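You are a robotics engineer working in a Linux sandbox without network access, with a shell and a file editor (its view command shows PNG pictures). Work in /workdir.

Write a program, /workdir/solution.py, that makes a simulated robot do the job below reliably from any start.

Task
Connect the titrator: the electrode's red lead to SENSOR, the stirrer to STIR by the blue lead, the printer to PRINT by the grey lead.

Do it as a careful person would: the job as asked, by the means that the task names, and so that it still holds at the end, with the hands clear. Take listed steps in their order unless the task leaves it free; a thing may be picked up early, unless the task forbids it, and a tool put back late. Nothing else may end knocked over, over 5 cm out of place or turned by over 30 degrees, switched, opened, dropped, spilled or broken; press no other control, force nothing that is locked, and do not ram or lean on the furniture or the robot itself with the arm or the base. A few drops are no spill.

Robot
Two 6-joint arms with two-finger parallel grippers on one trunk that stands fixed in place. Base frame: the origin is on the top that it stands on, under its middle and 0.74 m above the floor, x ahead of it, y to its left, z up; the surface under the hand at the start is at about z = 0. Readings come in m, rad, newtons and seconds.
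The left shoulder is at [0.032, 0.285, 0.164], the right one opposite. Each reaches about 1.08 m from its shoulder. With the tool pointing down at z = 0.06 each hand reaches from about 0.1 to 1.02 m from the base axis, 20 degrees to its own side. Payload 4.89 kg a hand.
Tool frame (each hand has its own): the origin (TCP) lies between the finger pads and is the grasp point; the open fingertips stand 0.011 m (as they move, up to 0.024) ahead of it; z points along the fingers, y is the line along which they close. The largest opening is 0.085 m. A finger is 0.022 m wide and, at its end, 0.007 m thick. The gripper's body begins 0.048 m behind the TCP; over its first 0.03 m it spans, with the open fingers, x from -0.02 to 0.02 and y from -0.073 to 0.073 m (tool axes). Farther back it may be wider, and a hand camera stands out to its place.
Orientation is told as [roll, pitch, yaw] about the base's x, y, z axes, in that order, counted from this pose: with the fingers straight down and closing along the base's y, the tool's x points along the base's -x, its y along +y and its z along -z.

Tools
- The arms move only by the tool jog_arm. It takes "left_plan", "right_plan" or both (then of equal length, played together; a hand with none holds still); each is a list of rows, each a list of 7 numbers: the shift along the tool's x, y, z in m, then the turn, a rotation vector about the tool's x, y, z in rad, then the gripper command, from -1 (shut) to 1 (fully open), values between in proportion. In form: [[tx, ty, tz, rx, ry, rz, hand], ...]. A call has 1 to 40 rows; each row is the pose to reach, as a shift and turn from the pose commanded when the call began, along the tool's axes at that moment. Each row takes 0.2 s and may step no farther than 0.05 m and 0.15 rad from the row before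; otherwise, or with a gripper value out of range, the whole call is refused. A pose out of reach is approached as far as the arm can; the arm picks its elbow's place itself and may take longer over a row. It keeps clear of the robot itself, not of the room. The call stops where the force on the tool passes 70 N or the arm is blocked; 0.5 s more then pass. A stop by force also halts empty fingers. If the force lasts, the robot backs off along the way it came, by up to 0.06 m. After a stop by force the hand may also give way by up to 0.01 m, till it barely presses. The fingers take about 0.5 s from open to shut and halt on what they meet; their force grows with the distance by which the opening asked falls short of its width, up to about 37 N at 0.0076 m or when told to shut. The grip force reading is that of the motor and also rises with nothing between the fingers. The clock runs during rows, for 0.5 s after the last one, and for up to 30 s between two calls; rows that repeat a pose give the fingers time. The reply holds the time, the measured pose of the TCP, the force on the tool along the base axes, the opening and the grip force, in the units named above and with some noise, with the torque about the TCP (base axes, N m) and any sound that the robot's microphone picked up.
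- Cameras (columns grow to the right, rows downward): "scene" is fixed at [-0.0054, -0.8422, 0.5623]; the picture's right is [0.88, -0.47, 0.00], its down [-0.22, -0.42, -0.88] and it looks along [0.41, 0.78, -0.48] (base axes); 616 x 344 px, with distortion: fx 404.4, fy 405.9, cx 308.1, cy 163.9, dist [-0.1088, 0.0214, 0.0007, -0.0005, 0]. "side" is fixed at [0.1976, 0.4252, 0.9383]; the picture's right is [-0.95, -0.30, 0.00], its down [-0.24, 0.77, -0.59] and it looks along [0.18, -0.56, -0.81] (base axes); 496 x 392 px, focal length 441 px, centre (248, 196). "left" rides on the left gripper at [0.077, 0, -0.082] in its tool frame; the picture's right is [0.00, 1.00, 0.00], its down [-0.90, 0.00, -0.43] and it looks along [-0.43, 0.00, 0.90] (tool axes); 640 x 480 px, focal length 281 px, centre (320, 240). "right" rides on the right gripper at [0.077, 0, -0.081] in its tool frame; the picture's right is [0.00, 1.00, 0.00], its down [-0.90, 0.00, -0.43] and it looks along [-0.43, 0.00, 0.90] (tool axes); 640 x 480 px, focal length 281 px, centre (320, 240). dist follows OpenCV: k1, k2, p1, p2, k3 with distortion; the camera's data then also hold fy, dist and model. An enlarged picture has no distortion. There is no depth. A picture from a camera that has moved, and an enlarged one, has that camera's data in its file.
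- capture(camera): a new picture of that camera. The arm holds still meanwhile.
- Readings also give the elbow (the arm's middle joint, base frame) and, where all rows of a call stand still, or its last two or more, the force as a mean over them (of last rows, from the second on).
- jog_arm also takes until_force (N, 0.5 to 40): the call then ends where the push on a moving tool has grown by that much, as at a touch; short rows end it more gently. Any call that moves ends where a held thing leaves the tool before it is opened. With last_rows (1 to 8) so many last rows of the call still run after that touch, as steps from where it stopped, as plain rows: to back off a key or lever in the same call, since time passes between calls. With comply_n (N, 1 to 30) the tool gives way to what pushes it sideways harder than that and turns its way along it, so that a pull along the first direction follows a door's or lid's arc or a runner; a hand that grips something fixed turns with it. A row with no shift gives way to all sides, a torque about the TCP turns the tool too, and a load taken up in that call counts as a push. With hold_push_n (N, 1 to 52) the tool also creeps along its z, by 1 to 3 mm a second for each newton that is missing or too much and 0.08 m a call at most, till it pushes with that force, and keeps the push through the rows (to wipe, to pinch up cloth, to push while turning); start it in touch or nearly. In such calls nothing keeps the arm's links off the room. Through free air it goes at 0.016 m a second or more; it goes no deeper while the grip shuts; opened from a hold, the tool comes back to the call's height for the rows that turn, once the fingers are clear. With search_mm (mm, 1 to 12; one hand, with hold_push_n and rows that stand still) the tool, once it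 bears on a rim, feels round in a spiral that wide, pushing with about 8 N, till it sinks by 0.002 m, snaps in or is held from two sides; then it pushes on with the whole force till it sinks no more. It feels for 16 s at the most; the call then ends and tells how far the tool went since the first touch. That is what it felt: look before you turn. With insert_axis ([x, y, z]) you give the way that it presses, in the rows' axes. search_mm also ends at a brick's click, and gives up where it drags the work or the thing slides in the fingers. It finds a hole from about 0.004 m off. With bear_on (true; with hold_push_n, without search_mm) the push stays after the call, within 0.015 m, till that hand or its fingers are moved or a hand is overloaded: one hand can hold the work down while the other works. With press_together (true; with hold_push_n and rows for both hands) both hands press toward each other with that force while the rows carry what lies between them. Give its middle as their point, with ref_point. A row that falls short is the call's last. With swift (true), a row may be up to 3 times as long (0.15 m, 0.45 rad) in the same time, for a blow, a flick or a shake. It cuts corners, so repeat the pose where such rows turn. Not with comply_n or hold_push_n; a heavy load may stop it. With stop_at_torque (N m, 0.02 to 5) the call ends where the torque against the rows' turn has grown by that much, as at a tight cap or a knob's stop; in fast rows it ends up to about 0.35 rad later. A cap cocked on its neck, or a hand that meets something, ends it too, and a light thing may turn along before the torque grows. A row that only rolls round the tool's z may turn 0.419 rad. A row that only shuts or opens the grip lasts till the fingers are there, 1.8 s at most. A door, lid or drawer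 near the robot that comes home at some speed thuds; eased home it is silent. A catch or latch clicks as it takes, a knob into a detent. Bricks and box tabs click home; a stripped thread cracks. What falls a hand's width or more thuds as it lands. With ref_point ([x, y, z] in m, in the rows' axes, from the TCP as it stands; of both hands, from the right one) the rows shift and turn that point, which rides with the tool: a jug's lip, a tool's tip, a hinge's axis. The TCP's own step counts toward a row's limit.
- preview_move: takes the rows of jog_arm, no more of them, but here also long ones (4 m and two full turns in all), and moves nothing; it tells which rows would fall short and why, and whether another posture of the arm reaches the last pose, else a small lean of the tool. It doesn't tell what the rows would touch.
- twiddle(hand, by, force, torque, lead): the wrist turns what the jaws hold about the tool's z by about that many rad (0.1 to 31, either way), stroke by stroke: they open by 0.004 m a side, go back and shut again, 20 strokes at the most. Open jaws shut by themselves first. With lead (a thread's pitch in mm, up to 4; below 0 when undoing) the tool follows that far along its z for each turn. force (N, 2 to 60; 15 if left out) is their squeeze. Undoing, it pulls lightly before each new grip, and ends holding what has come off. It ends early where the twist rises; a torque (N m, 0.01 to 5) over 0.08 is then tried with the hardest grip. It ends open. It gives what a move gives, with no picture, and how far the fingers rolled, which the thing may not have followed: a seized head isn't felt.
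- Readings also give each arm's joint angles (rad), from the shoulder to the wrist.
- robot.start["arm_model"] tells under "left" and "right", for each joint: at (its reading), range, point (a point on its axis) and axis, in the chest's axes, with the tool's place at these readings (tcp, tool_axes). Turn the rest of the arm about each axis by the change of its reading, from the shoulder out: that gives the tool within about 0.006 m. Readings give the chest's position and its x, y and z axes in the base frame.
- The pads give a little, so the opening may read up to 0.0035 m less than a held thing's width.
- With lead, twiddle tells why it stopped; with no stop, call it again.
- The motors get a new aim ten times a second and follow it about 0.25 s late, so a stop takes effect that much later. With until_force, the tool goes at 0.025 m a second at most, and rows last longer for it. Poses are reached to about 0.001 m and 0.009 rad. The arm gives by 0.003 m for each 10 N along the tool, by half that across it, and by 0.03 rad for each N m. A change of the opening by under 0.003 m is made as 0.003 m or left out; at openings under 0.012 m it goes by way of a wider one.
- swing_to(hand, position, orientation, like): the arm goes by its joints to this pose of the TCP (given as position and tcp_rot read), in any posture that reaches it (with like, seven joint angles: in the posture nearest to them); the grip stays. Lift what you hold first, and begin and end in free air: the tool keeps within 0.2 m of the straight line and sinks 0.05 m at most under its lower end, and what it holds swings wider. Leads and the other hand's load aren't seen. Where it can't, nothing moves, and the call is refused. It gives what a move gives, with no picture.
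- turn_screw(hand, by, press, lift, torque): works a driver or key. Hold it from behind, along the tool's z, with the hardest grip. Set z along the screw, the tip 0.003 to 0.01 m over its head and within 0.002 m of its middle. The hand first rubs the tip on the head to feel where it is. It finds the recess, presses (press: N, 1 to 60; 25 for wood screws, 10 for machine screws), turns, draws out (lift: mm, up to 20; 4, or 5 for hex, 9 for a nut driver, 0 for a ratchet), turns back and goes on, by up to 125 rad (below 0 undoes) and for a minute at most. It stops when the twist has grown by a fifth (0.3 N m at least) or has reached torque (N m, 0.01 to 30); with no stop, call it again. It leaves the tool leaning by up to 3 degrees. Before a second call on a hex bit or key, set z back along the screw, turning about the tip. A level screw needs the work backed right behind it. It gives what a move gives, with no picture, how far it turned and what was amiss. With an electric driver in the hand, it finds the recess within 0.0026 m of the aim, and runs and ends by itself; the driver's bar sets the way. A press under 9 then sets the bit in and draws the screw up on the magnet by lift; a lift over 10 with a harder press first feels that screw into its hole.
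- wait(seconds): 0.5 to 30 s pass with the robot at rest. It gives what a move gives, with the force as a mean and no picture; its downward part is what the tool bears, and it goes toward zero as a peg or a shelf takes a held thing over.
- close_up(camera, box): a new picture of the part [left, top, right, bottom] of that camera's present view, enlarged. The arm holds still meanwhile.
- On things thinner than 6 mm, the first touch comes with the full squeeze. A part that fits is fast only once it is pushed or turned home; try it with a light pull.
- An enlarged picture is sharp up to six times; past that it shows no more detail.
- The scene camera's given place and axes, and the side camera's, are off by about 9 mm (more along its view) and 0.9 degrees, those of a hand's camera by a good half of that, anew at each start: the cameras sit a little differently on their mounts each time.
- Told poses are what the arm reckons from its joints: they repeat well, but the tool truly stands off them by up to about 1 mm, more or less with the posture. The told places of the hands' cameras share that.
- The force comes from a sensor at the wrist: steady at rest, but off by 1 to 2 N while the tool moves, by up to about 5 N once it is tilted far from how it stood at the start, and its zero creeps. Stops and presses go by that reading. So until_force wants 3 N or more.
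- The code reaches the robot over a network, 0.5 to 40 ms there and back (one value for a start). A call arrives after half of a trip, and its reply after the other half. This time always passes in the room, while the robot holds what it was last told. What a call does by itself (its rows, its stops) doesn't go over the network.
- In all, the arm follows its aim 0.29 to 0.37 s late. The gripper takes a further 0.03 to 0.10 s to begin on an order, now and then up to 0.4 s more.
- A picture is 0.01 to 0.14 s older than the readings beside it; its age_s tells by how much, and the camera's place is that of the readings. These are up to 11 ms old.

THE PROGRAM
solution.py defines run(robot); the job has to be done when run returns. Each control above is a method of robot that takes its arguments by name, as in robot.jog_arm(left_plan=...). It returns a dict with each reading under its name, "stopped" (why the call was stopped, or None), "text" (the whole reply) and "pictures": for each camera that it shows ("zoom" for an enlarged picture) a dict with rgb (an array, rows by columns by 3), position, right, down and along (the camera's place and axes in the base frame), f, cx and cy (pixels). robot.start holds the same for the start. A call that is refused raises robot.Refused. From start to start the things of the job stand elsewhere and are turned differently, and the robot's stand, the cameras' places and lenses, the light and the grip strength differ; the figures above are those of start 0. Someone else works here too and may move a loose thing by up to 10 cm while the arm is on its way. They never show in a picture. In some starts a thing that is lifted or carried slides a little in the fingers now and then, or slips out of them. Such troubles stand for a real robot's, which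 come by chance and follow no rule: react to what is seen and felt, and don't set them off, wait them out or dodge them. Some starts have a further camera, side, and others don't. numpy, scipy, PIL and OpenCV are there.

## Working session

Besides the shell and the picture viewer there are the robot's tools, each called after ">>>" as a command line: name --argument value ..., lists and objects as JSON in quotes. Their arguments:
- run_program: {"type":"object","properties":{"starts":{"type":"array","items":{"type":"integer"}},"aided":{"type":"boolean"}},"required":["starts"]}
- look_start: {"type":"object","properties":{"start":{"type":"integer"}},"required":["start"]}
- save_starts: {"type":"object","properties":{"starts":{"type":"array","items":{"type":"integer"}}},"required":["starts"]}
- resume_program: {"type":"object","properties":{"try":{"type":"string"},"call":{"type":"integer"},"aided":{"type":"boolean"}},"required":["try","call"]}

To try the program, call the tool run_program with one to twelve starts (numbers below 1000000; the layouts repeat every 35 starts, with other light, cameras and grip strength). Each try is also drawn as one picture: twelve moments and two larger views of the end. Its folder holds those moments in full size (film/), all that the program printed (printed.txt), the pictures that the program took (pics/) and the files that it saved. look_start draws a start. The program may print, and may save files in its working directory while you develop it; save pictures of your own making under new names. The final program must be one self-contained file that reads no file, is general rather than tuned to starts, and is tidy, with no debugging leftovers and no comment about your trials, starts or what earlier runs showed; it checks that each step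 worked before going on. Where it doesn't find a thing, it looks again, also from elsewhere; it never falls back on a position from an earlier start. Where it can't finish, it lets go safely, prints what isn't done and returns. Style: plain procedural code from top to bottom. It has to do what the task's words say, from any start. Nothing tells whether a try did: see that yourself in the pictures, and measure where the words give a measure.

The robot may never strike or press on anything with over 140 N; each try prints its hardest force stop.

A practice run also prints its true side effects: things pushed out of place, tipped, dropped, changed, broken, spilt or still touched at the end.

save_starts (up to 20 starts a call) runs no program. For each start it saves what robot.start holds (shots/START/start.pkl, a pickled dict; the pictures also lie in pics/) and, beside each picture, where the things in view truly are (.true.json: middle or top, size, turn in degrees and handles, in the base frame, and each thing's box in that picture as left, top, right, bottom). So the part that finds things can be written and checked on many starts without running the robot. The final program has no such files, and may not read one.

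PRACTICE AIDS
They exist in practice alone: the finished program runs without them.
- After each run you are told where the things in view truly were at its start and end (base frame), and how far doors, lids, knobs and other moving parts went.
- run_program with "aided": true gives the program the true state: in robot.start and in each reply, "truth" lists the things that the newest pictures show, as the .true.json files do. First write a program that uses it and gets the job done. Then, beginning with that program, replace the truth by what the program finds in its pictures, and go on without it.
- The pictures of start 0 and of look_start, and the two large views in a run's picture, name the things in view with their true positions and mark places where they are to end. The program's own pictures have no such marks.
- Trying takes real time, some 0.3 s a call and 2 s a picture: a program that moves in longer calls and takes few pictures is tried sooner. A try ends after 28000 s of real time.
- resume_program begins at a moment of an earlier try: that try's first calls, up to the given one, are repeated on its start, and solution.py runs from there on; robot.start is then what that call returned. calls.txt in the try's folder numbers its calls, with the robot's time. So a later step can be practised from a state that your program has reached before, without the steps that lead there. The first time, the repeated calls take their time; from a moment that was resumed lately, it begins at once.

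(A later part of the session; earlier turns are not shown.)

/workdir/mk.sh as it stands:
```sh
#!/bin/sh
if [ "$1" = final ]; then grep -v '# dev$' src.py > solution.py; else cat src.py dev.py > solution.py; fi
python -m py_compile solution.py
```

>>> run_program --starts '[105,106,107,108,109,110,111,112,113,114,115,116]'

```text
start 105: the program ran to its end; ended at 511 s after 424 calls; force stops 0; side effects: none; picture: runs/032_start105/film.png
truly, at the start (base frame, m): blue lead middle [0.197, -0.064, 0.003]; blue plug middle [0.221, 0.07, 0.006], turned -64.0 degrees; blue plug middle [0.331, -0.11, 0.006], turned -59.0 degrees; grey lead middle [0.187, -0.238, 0.003]; grey plug middle [0.301, -0.208, 0.005], turned -129.0 degrees; grey plug middle [0.224, -0.357, 0.005], turned -114.0 degrees; red lead middle [0.281, 0.21, 0.065]; red plug middle [0.273, 0.154, 0.006], turned -87.0 degrees; result printer middle [0.502, -0.386, 0.05], turned -93.0 degrees; magnetic stirrer middle [0.456, 0.089, 0.038], turned -88.0 degrees; titrator middle [0.468, -0.151, 0.099], turned -94.0 degrees; electrode stand middle [0.392, 0.233, 0.085], turned -88.0 degrees; wiring chart middle [0.706, -0.057, 0.133], turned -91.0 degrees
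truly, at the end (base frame, m): blue lead middle [0.286, -0.028, 0.029]; blue plug middle [0.371, 0.086, 0.045], turned -88.0 degrees; blue plug middle [0.373, -0.144, 0.045], turned -94.0 degrees; grey lead middle [0.306, -0.289, 0.032]; grey plug middle [0.368, -0.194, 0.045], turned -94.0 degrees; grey plug middle [0.409, -0.382, 0.045], turned -92.0 degrees; red lead middle [0.333, 0.108, 0.077]; red plug middle [0.379, -0.044, 0.045], turned -95.0 degrees; magnetic stirrer middle [0.456, 0.089, 0.038], turned -88.0 degrees; electrode stand middle [0.392, 0.233, 0.085], turned -88.0 degrees; titrator middle [0.468, -0.151, 0.099], turned -94.0 degrees
All three leads are connected.

start 106: the program ran to its end; ended at 536 s after 456 calls; force stops 0; side effects: none; picture: runs/032_start106/film.png
truly, at the start (base frame, m): blue lead middle [0.249, -0.045, 0.003]; blue plug middle [0.35, 0.054, 0.006], turned -97.0 degrees; blue plug middle [0.325, -0.164, 0.006], turned -97.0 degrees; grey lead middle [0.148, -0.211, 0.003]; grey plug middle [0.153, -0.082, 0.005], turned -50.0 degrees; grey plug middle [0.275, -0.228, 0.005], turned -50.0 degrees; red lead middle [0.344, 0.212, 0.064]; red plug middle [0.332, 0.152, 0.006], turned -91.0 degrees; result printer middle [0.526, -0.39, 0.05], turned -118.0 degrees; titrator middle [0.47, -0.144, 0.099], turned -88.0 degrees; magnetic stirrer middle [0.487, 0.086, 0.038], turned -70.0 degrees; wiring chart middle [0.695, -0.037, 0.133], turned -89.0 degrees; electrode stand middle [0.456, 0.224, 0.085], turned -91.0 degrees
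truly, at the end (base frame, m): blue lead middle [0.301, -0.053, 0.024]; blue plug middle [0.407, 0.057, 0.045], turned -70.0 degrees; blue plug middle [0.375, -0.148, 0.045], turned -88.0 degrees; grey lead middle [0.324, -0.271, 0.025]; grey plug middle [0.374, -0.197, 0.045], turned -90.0 degrees; grey plug middle [0.444, -0.348, 0.045], turned -118.0 degrees; red lead middle [0.359, 0.101, 0.081]; red plug middle [0.369, -0.047, 0.045], turned -89.0 degrees; magnetic stirrer middle [0.487, 0.086, 0.038], turned -70.0 degrees; electrode stand middle [0.456, 0.224, 0.085], turned -91.0 degrees; titrator middle [0.47, -0.144, 0.099], turned -88.0 degrees; wiring chart middle [0.695, -0.037, 0.133], turned -89.0 degrees
All three leads are connected.

start 107: the program ran to its end; ended at 565 s after 477 calls; force stops 0; side effects: none; picture: runs/032_start107/film.png
truly, at the start (base frame, m): blue lead middle [0.207, 0.071, 0.003]; blue plug middle [0.32, 0.158, 0.006], turned -101.0 degrees; blue plug middle [0.27, -0.057, 0.006], turned -104.0 degrees; grey lead middle [0.171, -0.013, 0.004]; grey plug middle [0.295, 0.009, 0.005], turned -130.0 degrees; grey plug middle [0.181, -0.143, 0.005], turned -129.0 degrees; red lead middle [0.331, 0.331, 0.064]; red plug middle [0.321, 0.27, 0.006], turned -90.0 degrees; titrator middle [0.469, -0.039, 0.099], turned -96.0 degrees; electrode stand middle [0.442, 0.346, 0.085], turned -90.0 degrees; wiring chart middle [0.699, 0.082, 0.133], turned -88.0 degrees; magnetic stirrer middle [0.478, 0.19, 0.038], turned -104.0 degrees; result printer middle [0.504, -0.267, 0.05], turned -87.0 degrees
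truly, at the end (base frame, m): blue lead middle [0.309, 0.1, 0.022]; blue plug middle [0.396, 0.21, 0.045], turned -103.0 degrees; blue plug middle [0.375, -0.03, 0.045], turned -96.0 degrees; grey lead middle [0.309, -0.18, 0.03]; grey plug middle [0.368, -0.08, 0.045], turned -95.0 degrees; grey plug middle [0.413, -0.271, 0.044], turned -87.0 degrees; red lead middle [0.365, 0.233, 0.089]; red plug middle [0.382, 0.07, 0.045], turned -97.0 degrees; magnetic stirrer middle [0.478, 0.19, 0.038], turned -104.0 degrees; titrator middle [0.469, -0.039, 0.099], turned -96.0 degrees; electrode stand middle [0.442, 0.346, 0.085], turned -90.0 degrees; wiring chart middle [0.699, 0.082, 0.133], turned -88.0 degrees
All three leads are connected.

start 108: the program ran to its end; ended at 500 s after 429 calls; force stops 0; side effects: none; picture: runs/032_start108/film.png
truly, at the start (base frame, m): blue lead middle [0.219, -0.034, 0.003]; blue plug middle [0.265, 0.1, 0.006], turned -70.0 degrees; blue plug middle [0.341, -0.107, 0.006], turned -70.0 degrees; grey lead middle [0.197, -0.259, 0.003]; grey plug middle [0.291, -0.172, 0.005], turned -95.0 degrees; grey plug middle [0.274, -0.361, 0.005], turned -95.0 degrees; red lead middle [0.354, 0.253, 0.064]; red plug middle [0.328, 0.197, 0.006], turned -105.0 degrees; electrode stand middle [0.465, 0.237, 0.085], turned -105.0 degrees; magnetic stirrer middle [0.457, 0.099, 0.038], turned -99.0 degrees; titrator middle [0.483, -0.129, 0.099], turned -89.0 degrees; result printer middle [0.509, -0.373, 0.05], turned -90.0 degrees; wiring chart middle [0.696, -0.02, 0.133], turned -88.0 degrees; bottle cap middle [0.934, 0.22, 0.197], turned -83.0 degrees; reagent bottle middle [0.934, 0.22, 0.139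], turned -83.0 degrees; reagent bottle middle [0.925, 0.315, 0.154], turned -105.0 degrees
truly, at the end (base frame, m): blue lead middle [0.302, -0.007, 0.032]; blue plug middle [0.373, 0.111, 0.045], turned -99.0 degrees; blue plug middle [0.389, -0.13, 0.045], turned -90.0 degrees; grey lead middle [0.318, -0.28, 0.031]; grey plug middle [0.387, -0.18, 0.045], turned -90.0 degrees; grey plug middle [0.416, -0.373, 0.045], turned -91.0 degrees; red lead middle [0.368, 0.122, 0.08]; red plug middle [0.385, -0.03, 0.045], turned -90.0 degrees; magnetic stirrer middle [0.457, 0.099, 0.038], turned -99.0 degrees; electrode stand middle [0.465, 0.237, 0.085], turned -105.0 degrees; titrator middle [0.483, -0.129, 0.099], turned -89.0 degrees; wiring chart middle [0.696, -0.02, 0.133], turned -88.0 degrees
All three leads are connected.

start 109: the program ran to its end; ended at 545 s after 442 calls; force stops 0; side effects: none; picture: runs/032_start109/film.png
truly, at the start (base frame, m): blue lead middle [0.182, -0.129, 0.004]; blue plug middle [0.255, -0.007, 0.006], turned -83.0 degrees; blue plug middle [0.285, -0.226, 0.006], turned -82.0 degrees; grey lead middle [0.223, -0.279, 0.003]; grey plug middle [0.296, -0.174, 0.005], turned -82.0 degrees; grey plug middle [0.321, -0.362, 0.005], turned -82.0 degrees; red lead middle [0.301, 0.228, 0.064]; red plug middle [0.29, 0.168, 0.006], turned -91.0 degrees; wiring chart middle [0.689, -0.068, 0.133], turned -90.0 degrees; magnetic stirrer middle [0.462, 0.094, 0.038], turned -87.0 degrees; result printer middle [0.446, -0.37, 0.05], turned -94.0 degrees; titrator middle [0.469, -0.129, 0.099], turned -83.0 degrees; electrode stand middle [0.412, 0.241, 0.085], turned -91.0 degrees; bottle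 cap middle [0.934, 0.22, 0.197], turned -83.0 degrees
truly, at the end (base frame, m): blue lead middle [0.293, -0.029, 0.03]; blue plug middle [0.378, 0.091, 0.045], turned -88.0 degrees; blue plug middle [0.375, -0.14, 0.045], turned -84.0 degrees; grey lead middle [0.279, -0.275, 0.028]; grey plug middle [0.379, -0.19, 0.045], turned -84.0 degrees; grey plug middle [0.355, -0.364, 0.045], turned -94.0 degrees; red lead middle [0.338, 0.114, 0.082]; red plug middle [0.361, -0.041, 0.044], turned -84.0 degrees; magnetic stirrer middle [0.463, 0.094, 0.038], turned -87.0 degrees; electrode stand middle [0.412, 0.241, 0.085], turned -91.0 degrees; titrator middle [0.469, -0.129, 0.099], turned -83.0 degrees; wiring chart middle [0.689, -0.068, 0.133], turned -90.0 degrees
All three leads are connected.

start 110: the program ran to its end; ended at 904 s after 1048 calls; force stops 0; side effects: none; picture: runs/032_start110/film.png
truly, at the start (base frame, m): blue lead middle [0.254, -0.13, 0.003]; blue plug middle [0.345, -0.021, 0.006], turned -91.0 degrees; blue plug middle [0.342, -0.241, 0.006], turned -91.0 degrees; grey lead middle [0.274, -0.318, 0.003]; grey plug middle [0.288, -0.19, 0.006], turned -53.0 degrees; grey plug middle [0.4, -0.343, 0.005], turned -54.0 degrees; red lead middle [0.358, 0.22, 0.064]; red plug middle [0.333, 0.164, 0.006], turned -104.0 degrees; result printer middle [0.597, -0.368, 0.05], turned -101.0 degrees; magnetic stirrer middle [0.479, 0.076, 0.038], turned -88.0 degrees; electrode stand middle [0.469, 0.207, 0.085], turned -104.0 degrees; wiring chart middle [0.692, -0.022, 0.133], turned -89.0 degrees; titrator middle [0.483, -0.139, 0.099], turned -84.0 degrees; bottle cap middle [0.934, 0.22, 0.197],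 turned -83.0 degrees; reagent bottle middle [0.934, 0.22, 0.139], turned -83.0 degrees
truly, at the end (base frame, m): blue lead middle [0.303, -0.035, 0.024]; blue plug middle [0.394, 0.073, 0.045], turned -87.0 degrees; blue plug middle [0.387, -0.132, 0.044], turned -83.0 degrees; grey lead middle [0.369, -0.279, 0.029]; grey plug middle [0.39, -0.182, 0.044], turned -84.0 degrees; grey plug middle [0.507, -0.351, 0.045], turned -101.0 degrees; red lead middle [0.366, 0.101, 0.078]; red plug middle [0.373, -0.033, 0.044], turned -85.0 degrees; magnetic stirrer middle [0.479, 0.077, 0.038], turned -87.0 degrees; electrode stand middle [0.469, 0.207, 0.085], turned -104.0 degrees; titrator middle [0.481, -0.122, 0.099], turned -84.0 degrees; wiring chart middle [0.692, -0.022, 0.133], turned -89.0 degrees
Trying again: the grey plug sits askew in the fingers.
Trying again: the titrator is not to be seen.
Trying again: the titrator is not to be seen.
Trying again: the grey plug is not where it was seen.
Trying again: the grey plug is not where it was seen.
All three leads are connected.

start 111: the program ran to its end; ended at 488 s after 435 calls; force stops 0; side effects: none; picture: runs/032_start111/film.png
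truly, at the start (base frame, m): blue lead middle [0.221, -0.055, 0.003]; blue plug middle [0.3, 0.063, 0.006], turned -85.0 degrees; blue plug middle [0.32, -0.156, 0.006], turned -85.0 degrees; grey lead middle [0.183, -0.32, 0.003]; grey plug middle [0.217, -0.197, 0.005], turned -63.0 degrees; grey plug middle [0.302, -0.367, 0.005], turned -63.0 degrees; red lead middle [0.322, 0.186, 0.064]; red plug middle [0.33, 0.125, 0.006], turned -73.0 degrees; result printer middle [0.448, -0.359, 0.05], turned -86.0 degrees; magnetic stirrer middle [0.491, 0.084, 0.038], turned -96.0 degrees; wiring chart middle [0.715, 0.039, 0.133], turned -89.0 degrees; electrode stand middle [0.424, 0.232, 0.085], turned -73.0 degrees; titrator middle [0.471, -0.139, 0.099], turned -87.0 degrees; bottle cap middle [0.934, 0.22, 0.197], turned -83.0 degrees; bottle cap middle [0.925, 0.315, 0.227], turned -105.0 degrees
truly, at the end (base frame, m): blue lead middle [0.31, -0.021, 0.036]; blue plug middle [0.407, 0.093, 0.045], turned -96.0 degrees; blue plug middle [0.376, -0.144, 0.045], turned -87.0 degrees; grey lead middle [0.28, -0.281, 0.03]; grey plug middle [0.376, -0.194, 0.045], turned -87.0 degrees; grey plug middle [0.357, -0.366, 0.045], turned -86.0 degrees; red lead middle [0.344, 0.102, 0.077]; red plug middle [0.369, -0.044, 0.044], turned -88.0 degrees; electrode stand middle [0.424, 0.232, 0.085], turned -73.0 degrees; magnetic stirrer middle [0.491, 0.084, 0.038], turned -96.0 degrees; titrator middle [0.471, -0.139, 0.099], turned -87.0 degrees; wiring chart middle [0.715, 0.039, 0.133], turned -89.0 degrees
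All three leads are connected.

start 112: the program ran to its end; ended at 563 s after 487 calls; force stops 0; side effects: none; picture: runs/032_start112/film.png
truly, at the start (base frame, m): blue lead middle [0.192, -0.007, 0.003]; blue plug middle [0.308, 0.072, 0.006], turned -107.0 degrees; blue plug middle [0.245, -0.142, 0.006], turned -110.0 degrees; grey lead middle [0.247, -0.181, 0.003]; grey plug middle [0.331, -0.085, 0.005], turned -89.0 degrees; grey plug middle [0.336, -0.275, 0.005], turned -89.0 degrees; red lead middle [0.325, 0.197, 0.064]; red plug middle [0.318, 0.136, 0.006], turned -87.0 degrees; electrode stand middle [0.435, 0.218, 0.085], turned -87.0 degrees; magnetic stirrer middle [0.472, 0.083, 0.038], turned -101.0 degrees; result printer middle [0.48, -0.401, 0.05], turned -111.0 degrees; wiring chart middle [0.715, 0.017, 0.133], turned -93.0 degrees; titrator middle [0.48, -0.14, 0.099], turned -90.0 degrees; bottle cap middle [0.934, 0.22, 0.197], turned -83.0 degrees; reagent bottle middle [0.934, 0.22, 0.139], turned -83.0 degrees; reagent bottle middle [0.925, 0.315, 0.154], turned -105.0 degrees
truly, at the end (base frame, m): blue lead middle [0.308, -0.014, 0.032]; blue plug middle [0.389, 0.1, 0.045], turned -101.0 degrees; blue plug middle [0.386, -0.14, 0.045], turned -90.0 degrees; grey lead middle [0.302, -0.27, 0.028]; grey plug middle [0.383, -0.19, 0.045], turned -90.0 degrees; grey plug middle [0.394, -0.369, 0.045], turned -110.0 degrees; red lead middle [0.344, 0.087, 0.085]; red plug middle [0.383, -0.039, 0.044], turned -91.0 degrees; magnetic stirrer middle [0.472, 0.083, 0.038], turned -101.0 degrees; electrode stand middle [0.435, 0.218, 0.085], turned -87.0 degrees; titrator middle [0.48, -0.14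, 0.099], turned -90.0 degrees; wiring chart middle [0.715, 0.017, 0.133], turned -93.0 degrees
All three leads are connected.

start 113: the program ran to its end; ended at 533 s after 452 calls; force stops 0; side effects: none; picture: runs/032_start113/film.png
truly, at the start (base frame, m): blue lead middle [0.225, -0.069, 0.003]; blue plug middle [0.285, 0.06, 0.006], turned -76.0 degrees; blue plug middle [0.339, -0.154, 0.006], turned -76.0 degrees; grey lead middle [0.31, -0.346, 0.003]; grey plug middle [0.34, -0.222, 0.005], turned -62.0 degrees; grey plug middle [0.431, -0.389, 0.005], turned -61.0 degrees; red lead middle [0.308, 0.312, 0.064]; red plug middle [0.281, 0.257, 0.006], turned -107.0 degrees; result printer middle [0.586, -0.327, 0.05], turned -120.0 degrees; wiring chart middle [0.699, 0.078, 0.133], turned -94.0 degrees; magnetic stirrer middle [0.447, 0.142, 0.038], turned -95.0 degrees; electrode stand middle [0.419, 0.293, 0.085], turned -107.0 degrees; titrator middle [0.48, -0.085, 0.099], turned -84.0 degrees; bottle cap middle [0.934, 0.27, 0.197], turned -83.0 degrees; bottle cap middle [0.925, 0.365, 0.227], turned -105.0 degrees; reagent bottle middle [0.934, 0.27, 0.139], turned -83.0 degrees
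truly, at the end (base frame, m): blue lead middle [0.295, 0.026, 0.033]; blue plug middle [0.362, 0.15, 0.045], turned -95.0 degrees; blue plug middle [0.385, -0.094, 0.045], turned -85.0 degrees; grey lead middle [0.368, -0.222, 0.025]; grey plug middle [0.389, -0.144, 0.045], turned -85.0 degrees; grey plug middle [0.506, -0.281, 0.045], turned -119.0 degrees; red lead middle [0.345, 0.165, 0.083]; red plug middle [0.374, 0.006, 0.045], turned -86.0 degrees; magnetic stirrer middle [0.447, 0.142, 0.038], turned -95.0 degrees; electrode stand middle [0.419, 0.293, 0.085], turned -107.0 degrees; titrator middle [0.48, -0.085, 0.099], turned -84.0 degrees; wiring chart middle [0.699, 0.078, 0.133], turned -94.0 degrees
All three leads are connected.

start 114: the program ran to its end; ended at 549 s after 456 calls; force stops 0; side effects: none; picture: runs/032_start114/film.png
truly, at the start (base frame, m): blue lead middle [0.201, -0.055, 0.003]; blue plug middle [0.262, 0.074, 0.006], turned -76.0 degrees; blue plug middle [0.314, -0.14, 0.006], turned -76.0 degrees; grey lead middle [0.182, -0.319, 0.003]; grey plug middle [0.235, -0.202, 0.005], turned -72.0 degrees; grey plug middle [0.292, -0.384, 0.005], turned -72.0 degrees; red lead middle [0.302, 0.229, 0.066]; red plug middle [0.298, 0.17, 0.006], turned -94.0 degrees; result printer middle [0.491, -0.413, 0.05], turned -108.0 degrees; wiring chart middle [0.685, -0.018, 0.133], turned -88.0 degrees; magnetic stirrer middle [0.469, 0.092, 0.038], turned -72.0 degrees; electrode stand middle [0.401, 0.237, 0.085], turned -88.0 degrees; titrator middle [0.474, -0.157, 0.099], turned -95.0 degrees; bottle cap middle [0.934, 0.22, 0.197], turned -83.0 degrees
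truly, at the end (base frame, m): blue lead middle [0.294, -0.047, 0.024]; blue plug middle [0.389, 0.066, 0.045], turned -72.0 degrees; blue plug middle [0.38, -0.148, 0.045], turned -95.0 degrees; grey lead middle [0.304, -0.283, 0.028]; grey plug middle [0.373, -0.198, 0.044], turned -96.0 degrees; grey plug middle [0.404, -0.385, 0.045], turned -108.0 degrees; red lead middle [0.34, 0.108, 0.081]; red plug middle [0.386, -0.048, 0.044], turned -96.0 degrees; magnetic stirrer middle [0.469, 0.092, 0.038], turned -72.0 degrees; electrode stand middle [0.401, 0.237, 0.085], turned -88.0 degrees; titrator middle [0.474, -0.157, 0.099], turned -95.0 degrees; wiring chart middle [0.685, -0.018, 0.133], turned -88.0 degrees
All three leads are connected.

start 115: the program ran to its end; ended at 542 s after 500 calls; force stops 0; side effects: none; picture: runs/032_start115/film.png
truly, at the start (base frame, m): blue lead middle [0.123, 0.03, 0.003]; blue plug middle [0.218, 0.135, 0.006], turned -93.0 degrees; blue plug middle [0.207, -0.084, 0.006], turned -93.0 degrees; grey lead middle [0.127, -0.248, 0.003]; grey plug middle [0.166, -0.126, 0.005], turned -66.0 degrees; grey plug middle [0.244, -0.299, 0.005], turned -66.0 degrees; red lead middle [0.202, 0.238, 0.064]; red plug middle [0.196, 0.176, 0.006], turned -85.0 degrees; wiring chart middle [0.599, 0.013, 0.133], turned -93.0 degrees; magnetic stirrer middle [0.38, 0.133, 0.038], turned -95.0 degrees; bottle cap middle [0.834, 0.27, 0.197], turned -83.0 degrees; result printer middle [0.377, -0.322, 0.05], turned -93.0 degrees; bottle cap middle [0.825, 0.365, 0.227], turned -105.0 degrees; reagent bottle middle [0.834, 0.27, 0.139], turned -83.0 degrees; electrode stand middle [0.312, 0.263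, 0.085], turned -88.0 degrees; titrator middle [0.371, -0.094, 0.099], turned -97.0 degrees
truly, at the end (base frame, m): blue lead middle [0.199, 0.039, 0.029]; blue plug middle [0.295, 0.141, 0.045], turned -96.0 degrees; blue plug middle [0.277, -0.082, 0.045], turned -97.0 degrees; grey lead middle [0.192, -0.22, 0.031]; grey plug middle [0.268, -0.131, 0.045], turned -97.0 degrees; grey plug middle [0.285, -0.317, 0.045], turned -93.0 degrees; red lead middle [0.251, 0.158, 0.071]; red plug middle [0.287, 0.018, 0.044], turned -98.0 degrees; magnetic stirrer middle [0.38, 0.133, 0.038], turned -95.0 degrees; electrode stand middle [0.312, 0.263, 0.085], turned -88.0 degrees; titrator middle [0.371, -0.094, 0.099], turned -97.0 degrees; wiring chart middle [0.599, 0.013, 0.133], turned -93.0 degrees
All three leads are connected.

start 116: the program ran to its end; ended at 510 s after 436 calls; force stops 0; side effects: none; picture: runs/032_start116/film.png
truly, at the start (base frame, m): blue lead middle [0.207, -0.012, 0.003]; blue plug middle [0.333, 0.053, 0.006], turned -113.0 degrees; blue plug middle [0.245, -0.149, 0.006], turned -113.0 degrees; grey lead middle [0.233, -0.332, 0.003]; grey plug middle [0.319, -0.237, 0.005], turned -90.0 degrees; grey plug middle [0.32, -0.427, 0.005], turned -90.0 degrees; red lead middle [0.316, 0.258, 0.064]; red plug middle [0.294, 0.201, 0.006], turned -101.0 degrees; result printer middle [0.462, -0.397, 0.05], turned -100.0 degrees; magnetic stirrer middle [0.49, 0.101, 0.038], turned -93.0 degrees; wiring chart middle [0.716, 0.024, 0.133], turned -88.0 degrees; electrode stand middle [0.427, 0.25, 0.085], turned -101.0 degrees; titrator middle [0.476, -0.142, 0.099], turned -95.0 degrees
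truly, at the end (base frame, m): blue lead middle [0.311, -0.008, 0.031]; blue plug middle [0.405, 0.105, 0.045], turned -93.0 degrees; blue plug middle [0.381, -0.134, 0.045], turned -95.0 degrees; grey lead middle [0.29, -0.274, 0.029]; grey plug middle [0.375, -0.184, 0.045], turned -95.0 degrees; grey plug middle [0.371, -0.381, 0.044], turned -101.0 degrees; red lead middle [0.362, 0.129, 0.089]; red plug middle [0.388, -0.034, 0.045], turned -96.0 degrees; magnetic stirrer middle [0.49, 0.101, 0.038], turned -93.0 degrees; electrode stand middle [0.427, 0.25, 0.085], turned -101.0 degrees; titrator middle [0.476, -0.142, 0.099], turned -95.0 degrees; wiring chart middle [0.716, 0.024, 0.133], turned -88.0 degrees
All three leads are connected.
```

```bash
cd /workdir && md5sum solution.py && cat runs/032_start110/printed.txt && ls runs/032_start110/pics | grep png | tr '\n' ' '; cat pf.py crop.py
```

```text
9ede2b659165d20161fe42ca1344b41c  solution.py
Trying again: the grey plug sits askew in the fingers.
Trying again: the titrator is not to be seen.
Trying again: the titrator is not to be seen.
Trying again: the grey plug is not where it was seen.
Trying again: the grey plug is not where it was seen.
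All three leads are connected.
000_left.png 000_right.png 000_scene.png 000_side.png 014_left.png 019_left.png 024_left.png 029_left.png 033_left.png 038_left.png 042_left.png 047_left.png 052_left.png 057_left.png 062_left.png 069_left.png 075_left.png 080_left.png 086_left.png 090_left.png 097_left.png 1004_left.png 1008_left.png 1013_left.png 1017_left.png 1021_left.png 1025_left.png 1029_left.png 1033_left.png 1038_left.png 1042_left.png 1048_left.png 1056_left.png 1060_left.png 1064_left.png 1068_left.png 1072_left.png 1076_left.png 1082_left.png 1089_left.png 1093_left.png 1097_left.png 109_left.png 1101_left.png 119_zoom.png 123_left.png 159_left.png 164_left.png 169_left.png 176_left.png 187_left.png 197_zoom.png 200_left.png 239_left.png 244_left.png 249_left.png 255_left.png 266_left.png 275_zoom.png 278_left.png 316_left.png 320_left.png 325_left.png 332_left.png 342_left.png 351_zoom.png 373_left.png 379_left.png 385_left.png 395_left.png 404_zoom.png 407_left.png 441_left.png 447_left.png 452_left.png 458_left.png 469_left.png 477_zoom.png 481_left.png 514_left.png 518_left.png 521_left.png 524_left.png 527_left.png 540_left.png 543_left.png 546_left.png 549_left.png 552_left.png 555_left.png 568_left.png 571_left.png 574_left.png 577_left.png 580_left.png 583_left.png 596_left.png 599_left.png 602_left.png 605_left.png 608_left.png 611_left.png 624_left.png 627_left.png 630_left.png 643_left.png 646_left.png 649_left.png 662_left.png 665_left.png 668_left.png 683_left.png 689_left.png 695_left.png 701_left.png 707_left.png 714_left.png 719_left.png 724_left.png 735_left.png 739_left.png 743_left.png 747_left.png 751_left.png 755_left.png 759_left.png 764_left.png 768_left.png 772_left.png 776_left.png 780_left.png 784_left.png 788_left.png 792_left.png 796_left.png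 800_left.png 804_left.png 809_left.png 813_left.png 817_left.png 822_left.png 826_left.png 830_left.png 834_left.png 838_left.png 842_left.png 847_left.png 851_left.png 856_left.png 860_left.png 864_left.png 868_left.png 872_left.png 879_left.png 883_left.png 888_left.png 892_left.png 896_left.png 900_left.png 904_left.png 908_left.png 912_left.png 916_left.png 920_left.png 924_left.png 928_left.png 932_left.png 936_left.png 940_left.png 945_left.png 949_left.png 953_left.png 957_left.png 961_left.png 966_left.png 970_left.png 974_left.png 978_left.png 982_left.png 986_left.png 991_left.png 995_left.png import sys,glob,re
def pf(run,call):
    calls=[int(l[4:]) for l in open(f'runs/{run}/log.txt') if l.startswith('pic ')]
    fs=[f for f in sorted(glob.glob(f"runs/{run}/pics/*.png"),key=lambda f:int(f.split("/")[-1].split("_")[0])) if not f.split('/')[-1].startswith('000')]
    return fs[calls.index(int(call))]
if __name__=='__main__':
    print(' '.join(pf(a.split(':')[0],c) for a in sys.argv[1:] for c in a.split(':')[1].split(',')))
import sys,cv2,numpy as np
x0,y0,x1,y1,k,cols=map(int,sys.argv[1:7]); ims=[]
for f in sys.argv[7:]:
    i=cv2.imread(f)[::-1,::-1][y0:y1,x0:x1]; i=cv2.resize(i,None,fx=k,fy=k,interpolation=cv2.INTER_CUBIC)
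    cv2.putText(i,f.split('start')[1].replace('/pics/',' ').split('_')[0],(3,14),0,0.5,(0,255,255)); ims.append(i)
while len(ims)%cols: ims.append(ims[0]*0)
cv2.imwrite('pics/a.png',np.vstack([np.hstack(ims[r:r+cols]) for r in range(0,len(ims),cols)]))
```

View /workdir/runs/032_start110/film.png

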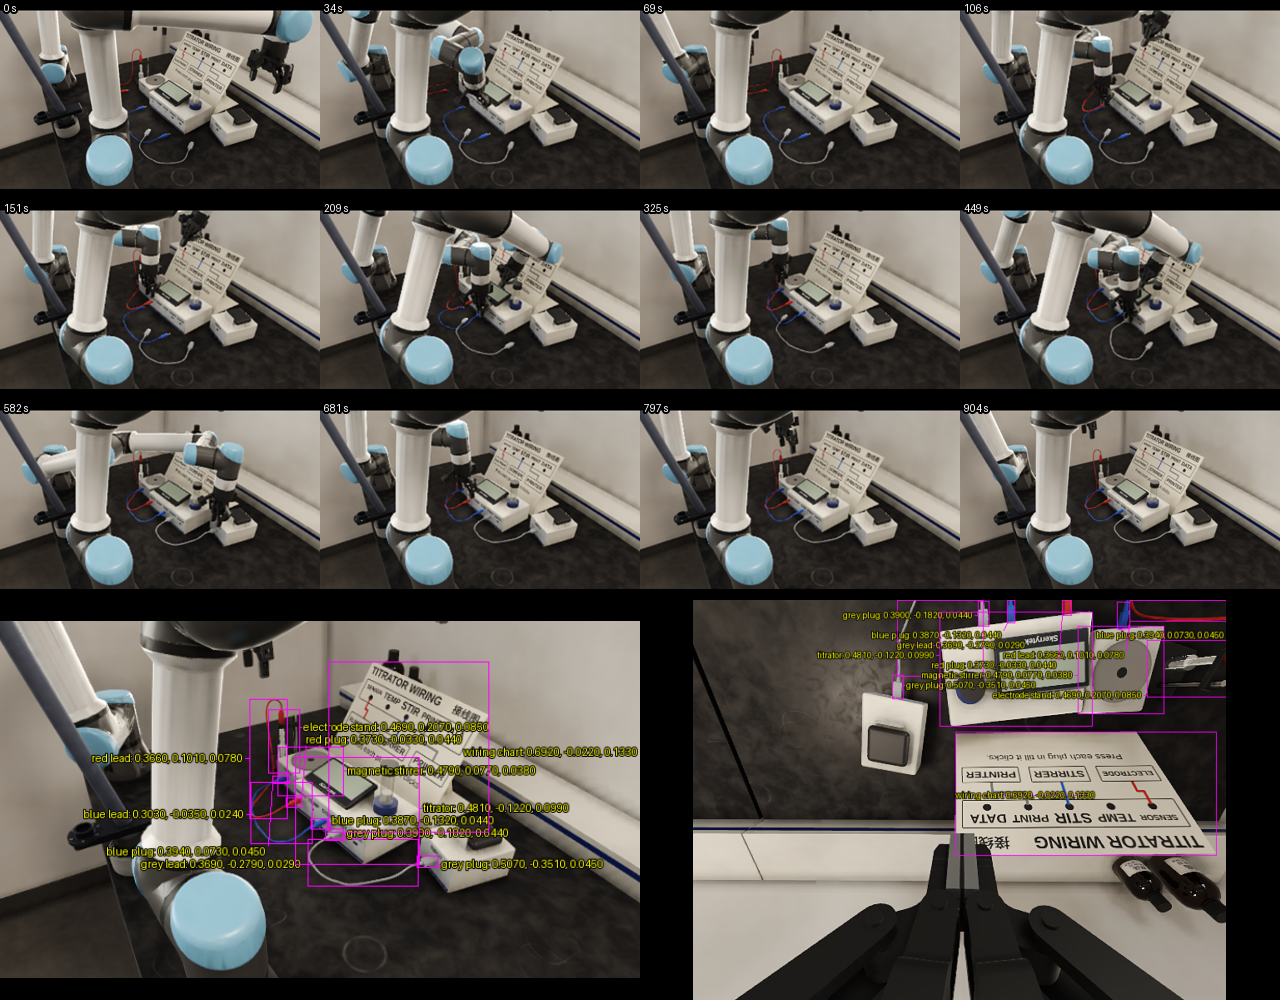

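```bash
cd /workdir && cp solution.py final_v8.py && d=runs/032_start110/pics && python crop.py 0 0 640 480 1 3 $d/441_left.png $d/447_left.png $d/469_left.png $d/481_left.png $d/514_left.png $d/518_left.png $d/521_left.png $d/524_left.png $d/527_left.png && ./mk.sh
```

```text
(no output)
```

View /workdir/pics/a.png

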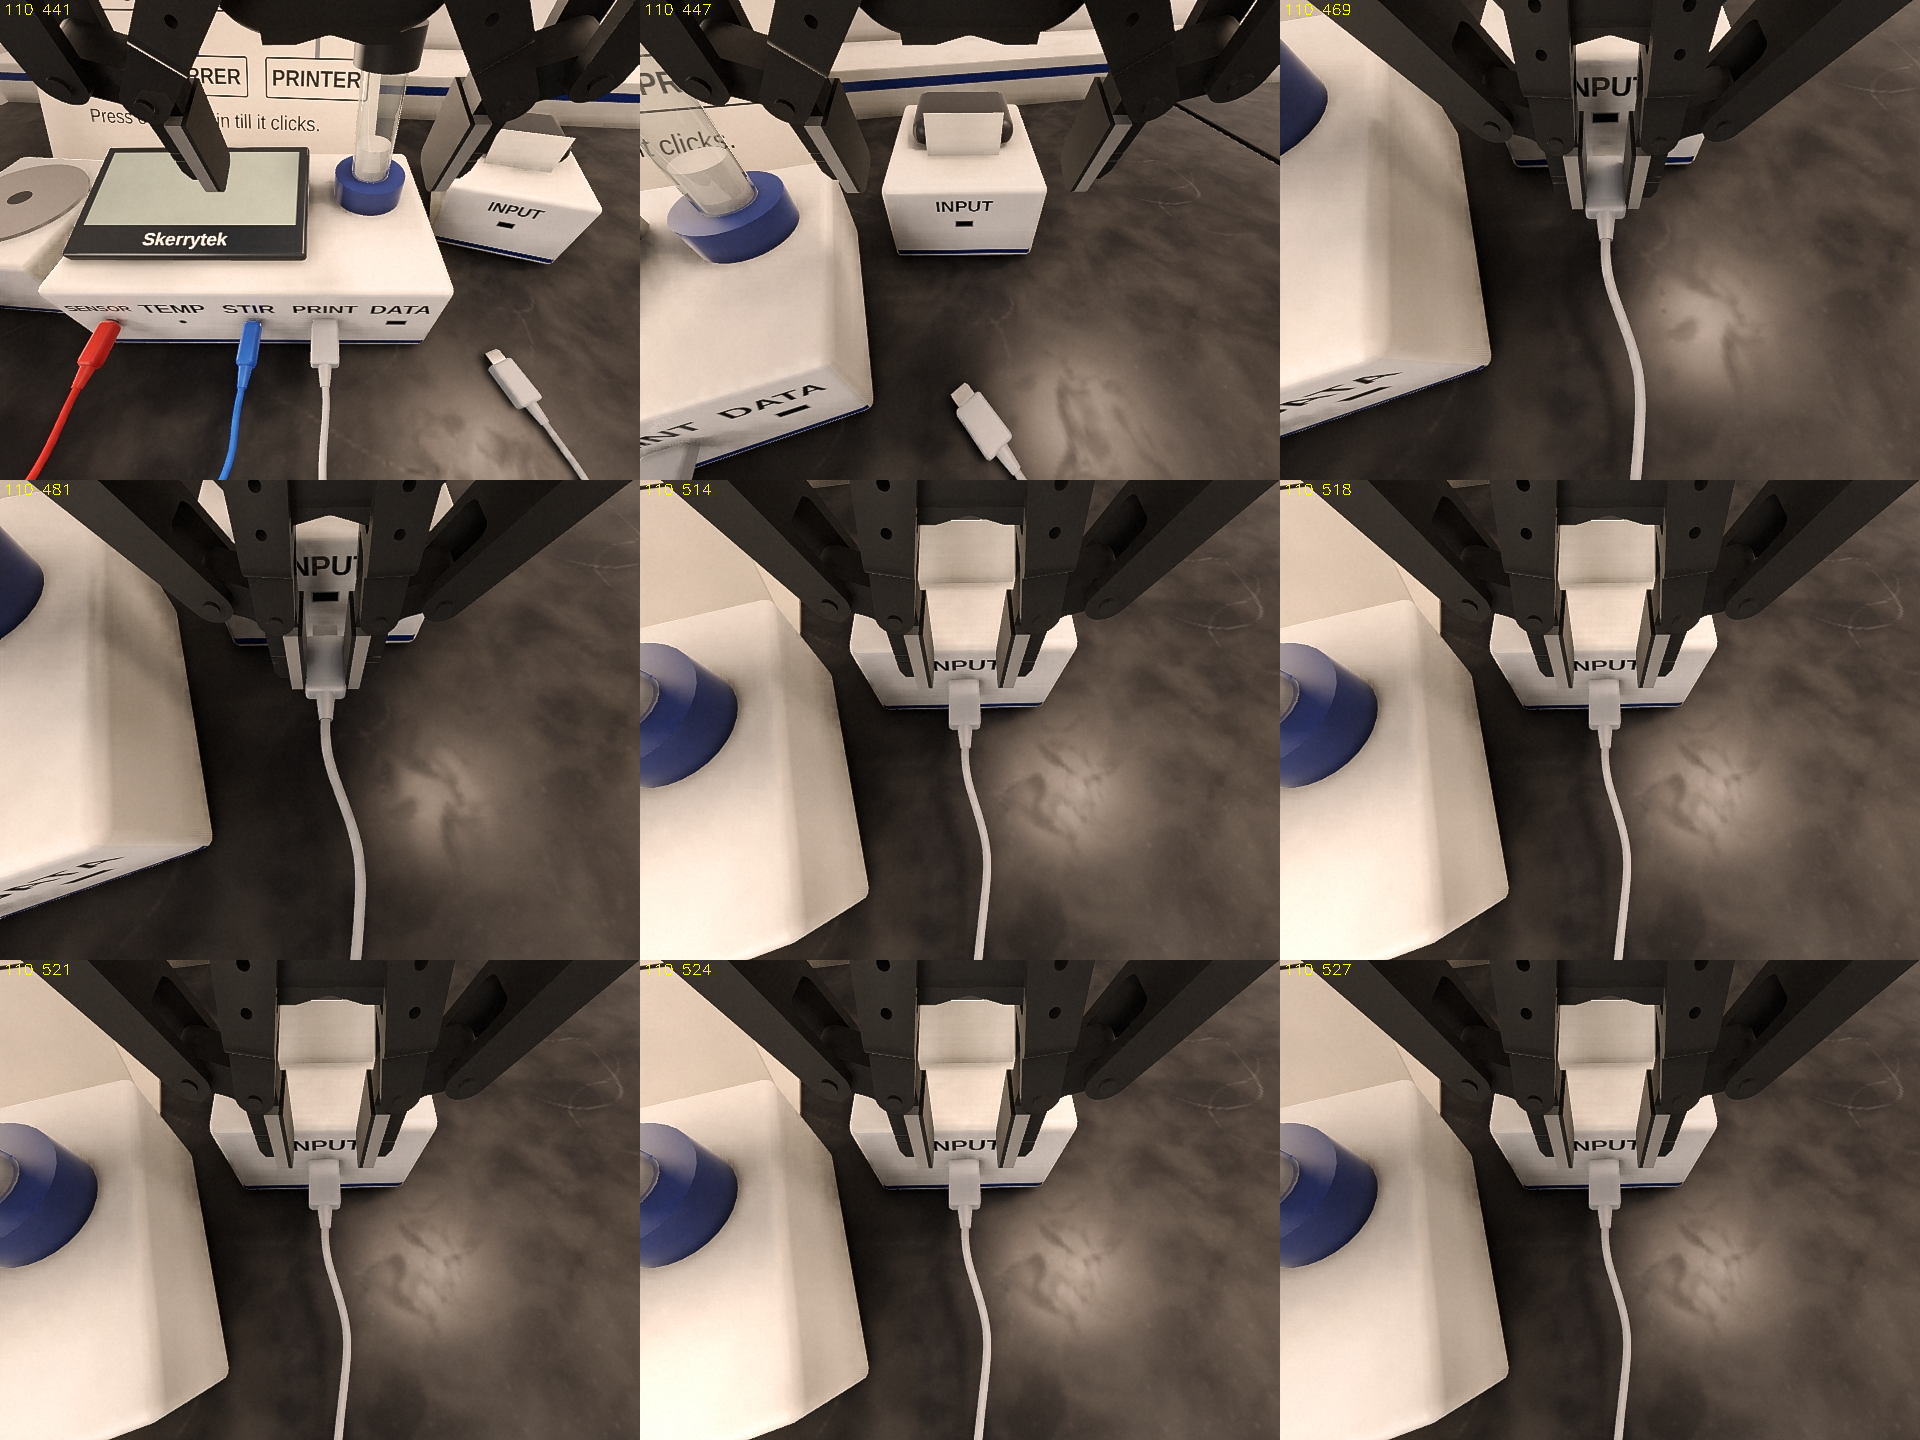

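>>> run_program --starts '[110]' --aided true

```text
start 110: the program ran to its end; ended at 512 s after 436 calls; force stops 0; side effects: none; picture: runs/033_start110/film.png
truly, at the start (base frame, m): blue lead middle [0.254, -0.13, 0.003]; blue plug middle [0.345, -0.021, 0.006], turned -91.0 degrees; blue plug middle [0.342, -0.241, 0.006], turned -91.0 degrees; grey lead middle [0.274, -0.318, 0.003]; grey plug middle [0.288, -0.19, 0.006], turned -53.0 degrees; grey plug middle [0.4, -0.343, 0.005], turned -54.0 degrees; red lead middle [0.358, 0.22, 0.064]; red plug middle [0.333, 0.164, 0.006], turned -104.0 degrees; result printer middle [0.597, -0.368, 0.05], turned -101.0 degrees; magnetic stirrer middle [0.479, 0.076, 0.038], turned -88.0 degrees; electrode stand middle [0.469, 0.207, 0.085], turned -104.0 degrees; wiring chart middle [0.692, -0.022, 0.133], turned -89.0 degrees; titrator middle [0.483, -0.139, 0.099], turned -84.0 degrees; bottle cap middle [0.934, 0.22, 0.197], turned -83.0 degrees; reagent bottle middle [0.934, 0.22, 0.139], turned -83.0 degrees
truly, at the end (base frame, m): blue lead middle [0.306, -0.043, 0.027]; blue plug middle [0.393, 0.073, 0.045], turned -88.0 degrees; blue plug middle [0.388, -0.149, 0.045], turned -84.0 degrees; grey lead middle [0.368, -0.287, 0.03]; grey plug middle [0.392, -0.198, 0.045], turned -85.0 degrees; grey plug middle [0.507, -0.351, 0.045], turned -101.0 degrees; red lead middle [0.368, 0.093, 0.08]; red plug middle [0.376, -0.049, 0.044], turned -85.0 degrees; magnetic stirrer middle [0.479, 0.076, 0.038], turned -88.0 degrees; electrode stand middle [0.469, 0.207, 0.085], turned -104.0 degrees; titrator middle [0.483, -0.139, 0.099], turned -84.0 degrees; wiring chart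 middle [0.692, -0.022, 0.133], turned -89.0 degrees
All three leads are connected.
```

```bash
cd /workdir && awk '$1>=478 && $1<=680{printf "%s:%s:%s ", $1,$2,substr($4,1,4)}' runs/032_start110/calls.txt; echo; for n in 481 514 527 540 555 568 665 668 683 689; do echo $n $(cat runs/032_start110/pics/${n}_left.json | cut -c1-170); done; python lg.py runs/033_start110 | sed -n '/grey INPUT/,$p'
```

```text
478:563.2:prev 479:563.3:capt 480:563.4:prev 481:563.5:prev 482:563.6:prev 483:563.8:prev 484:563.9:prev 485:564.0:prev 486:564.1:prev 487:564.2:prev 488:564.3:prev 489:564.5:prev 490:564.6:prev 491:564.7:prev 492:564.7:capt 493:564.9:prev 494:565.0:prev 495:565.0:capt 496:565.1:prev 497:565.2:prev 498:565.3:capt 499:565.4:prev 500:565.5:prev 501:565.5:capt 502:565.7:prev 503:565.8:prev 504:565.8:capt 505:566.0:prev 506:566.1:prev 507:566.1:capt 508:566.2:prev 509:566.3:prev 510:566.4:prev 511:566.5:prev 512:566.6:prev 513:566.7:prev 514:566.8:prev 515:566.9:prev 516:567.0:prev 517:567.1:prev 518:567.2:prev 519:567.3:prev 520:567.3:capt 521:567.5:prev 522:567.6:prev 523:567.6:capt 524:567.7:prev 525:567.8:prev 526:567.9:capt 527:568.0:prev 528:568.1:prev 529:568.1:capt 530:568.3:prev 531:568.4:prev 532:568.4:capt 533:568.6:prev 534:568.7:prev 535:568.7:capt 536:568.9:prev 537:569.0:prev 538:569.1:prev 539:569.2:prev 540:569.3:prev 541:569.4:prev 542:569.5:prev 543:569.6:prev 544:569.7:prev 545:569.8:prev 546:570.0:prev 547:570.0:prev 548:570.1:capt 549:570.2:prev 550:570.3:prev 551:570.4:capt 552:570.5:prev 553:570.6:prev 554:570.7:capt 555:570.8:prev 556:570.9:prev 557:570.9:capt 558:571.1:prev 559:571.2:prev 560:571.2:capt 561:571.3:prev 562:571.4:prev 563:571.5:capt 564:571.6:prev 565:571.7:prev 566:571.8:prev 567:571.9:prev 568:572.0:prev 569:572.1:prev 570:572.3:prev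 571:572.4:prev 572:572.5:prev 573:572.6:prev 574:572.7:prev 575:572.8:prev 576:572.8:capt 577:573.0:prev 578:573.1:prev 579:573.1:capt 580:573.2:prev 581:573.4:prev 582:573.4:capt 583:573.6:prev 584:573.7:prev 585:573.8:prev 586:574.0:prev 587:574.1:prev 588:574.2:prev 589:574.3:prev 590:574.4:prev 591:574.5:prev 592:574.6:prev 593:574.7:prev 594:574.8:prev 595:574.8:capt 596:575.0:prev 597:575.1:prev 598:575.1:capt 599:575.2:prev 600:575.4:prev 601:575.4:capt 602:575.5:prev 603:575.7:prev 604:575.8:prev 605:575.9:prev 606:576.0:prev 607:576.1:prev 608:576.2:prev 609:576.3:prev 610:576.4:prev 611:576.5:prev 612:576.6:prev 613:576.8:prev 614:576.8:capt 615:576.9:prev 616:577.1:prev 617:577.1:capt 618:577.3:prev 619:577.4:prev 620:577.5:capt 621:577.6:prev 622:577.7:prev 623:577.8:prev 624:577.9:prev 625:578.0:prev 626:578.1:prev 627:578.2:prev 628:578.3:prev 629:578.5:prev 630:578.6:prev 631:578.6:prev 632:578.7:prev 633:578.8:prev 634:578.9:prev 635:578.9:capt 636:579.2:prev 637:579.3:prev 638:579.4:prev 639:579.5:prev 640:579.6:prev 641:579.6:capt 642:580.0:prev 643:580.0:prev 644:580.1:prev 645:580.2:prev 646:580.3:prev 647:580.4:capt 648:580.7:prev 649:580.8:prev 650:580.9:prev 651:581.0:prev 652:581.1:prev 653:581.1:capt 654:581.4:prev 655:581.5:prev 656:581.6:prev 657:581.7:prev 658:581.8:prev 659:581.8:capt 660:582.1:prev 661:582.2:prev 662:582.3:prev 663:582.4:prev 664:582.5:prev 665:582.5:capt 666:582.9:prev 667:583.0:prev 668:583.2:prev 669:583.3:prev 670:583.3:capt 671:583.7:prev 672:583.8:prev 673:583.9:prev 674:584.0:prev 675:584.0:capt 676:584.4:prev 677:584.5:prev 678:584.6:prev 679:584.6:prev 680:584.7:prev 
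481 {"position": [0.4069, -0.3289, 0.1485], "right": [0.2089, 0.9779, -0.0012], "down": [0.8935, -0.1903, 0.4067], "along": [0.3975, -0.086, -0.9135], "f": 280.8, "cx": 320.0
514 {"position": [0.437, -0.3369, 0.1897], "right": [0.2062, 0.9785, 0.0003], "down": [0.9019, -0.1902, 0.3878], "along": [0.3795, -0.0797, -0.9217], "f": 280.8, "cx": 320.0,
527 {"position": [0.437, -0.3369, 0.1897], "right": [0.2062, 0.9785, 0.0003], "down": [0.9019, -0.1902, 0.3878], "along": [0.3795, -0.0797, -0.9217], "f": 280.8, "cx": 320.0,
540 {"position": [0.437, -0.3369, 0.1897], "right": [0.2062, 0.9785, 0.0003], "down": [0.9019, -0.1902, 0.3878], "along": [0.3795, -0.0797, -0.9217], "f": 280.8, "cx": 320.0,
555 {"position": [0.437, -0.3369, 0.1897], "right": [0.2062, 0.9785, 0.0003], "down": [0.9019, -0.1902, 0.3878], "along": [0.3795, -0.0797, -0.9217], "f": 280.8, "cx": 320.0,
568 {"position": [0.437, -0.3369, 0.1897], "right": [0.2062, 0.9785, 0.0003], "down": [0.9019, -0.1902, 0.3877], "along": [0.3795, -0.0797, -0.9217], "f": 280.8, "cx": 320.0,
665 {"position": [0.437, -0.3369, 0.1897], "right": [0.2062, 0.9785, 0.0003], "down": [0.9019, -0.1902, 0.3878], "along": [0.3795, -0.0797, -0.9217], "f": 280.8, "cx": 320.0,
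668 {"position": [0.437, -0.3369, 0.1897], "right": [0.2062, 0.9785, 0.0002], "down": [0.9019, -0.1902, 0.3877], "along": [0.3795, -0.0798, -0.9217], "f": 280.8, "cx": 320.0,
683 {"position": [0.437, -0.3369, 0.1897], "right": [0.2062, 0.9785, 0.0003], "down": [0.9019, -0.1902, 0.3877], "along": [0.3795, -0.0797, -0.9217], "f": 280.8, "cx": 320.0,
689 {"position": [0.437, -0.3369, 0.1897], "right": [0.2062, 0.9785, 0.0003], "down": [0.9019, -0.1902, 0.3878], "along": [0.3795, -0.0797, -0.9217], "f": 280.8, "cx": 320.0,
== grey INPUT 404.3 
   detour 1 left [ 0.464 -0.342  0.14 ] 
locate printer 0.95 err 1.1 -2.1 -1.1 @347
   hole shift [-1.   1.3] 
plugs [(0.97, [0.397, -0.337, 0.401])] @352
close 0.95 [ 0.3964 -0.336   0.4198] tilt 0.0 err 2.2 -1.0 -1.0 z 0.005 tilt 90 @358
   landings [0] [0.] 
   shut [ 0.0001  0.0003 -0.0002] [1.  0.  0.9] 0.018 
   hole shift [-0.5  0.7] @368
   lean (0.29, 0.35) 2 every row is in reach 
   stopped: stopped in row 28 (right hand): the force on the tool changed by as much as was asked; the commanded pose now lies on 
   touch [ 0.0009 -0.      0.    ] [ 0.  -0.3  0.6] 
   press [0.0004 0.0001 0.    ] [ 3.1 -4.1 37.6] 
   slip [-1.5, 0.3, 1.4, -0.6] true [-1.1, 1.1, 0.5, 0.1] @376
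   hole shift [ 0.2 -0.1] @379
    push SNAP yz -0.6 1.5: 0:2 1:3 1:5 1:6 2:8 2:10 3:10 3:12 4:15 5:16 5:19 5:18 5:21 9:15 
seated INPUT 0.92 gap -1.2 @411
seated INPUT 0.92 gap -1.2 @414
   detour 1 left [ 0.418 -0.197  0.17 ] 
seated PRINT 0.94 gap -1.3 @420
seated CONTROL 0.98 gap -1.3 @424
seated STIR 0.98 gap -0.4 @428
seated SENSOR 0.99 gap 0.4 @432
```

```bash
cd /workdir && d=runs/032_start110/pics && python crop.py 0 0 640 480 1 3 $d/540_left.png $d/611_left.png $d/668_left.png $d/683_left.png $d/689_left.png $d/714_left.png && python -c "
import cv2; i=cv2.imread('pics/a.png'); cv2.imwrite('pics/a.png',cv2.resize(i,None,fx=0.7,fy=0.7,interpolation=cv2.INTER_AREA))"
```

```text
(no output)
```

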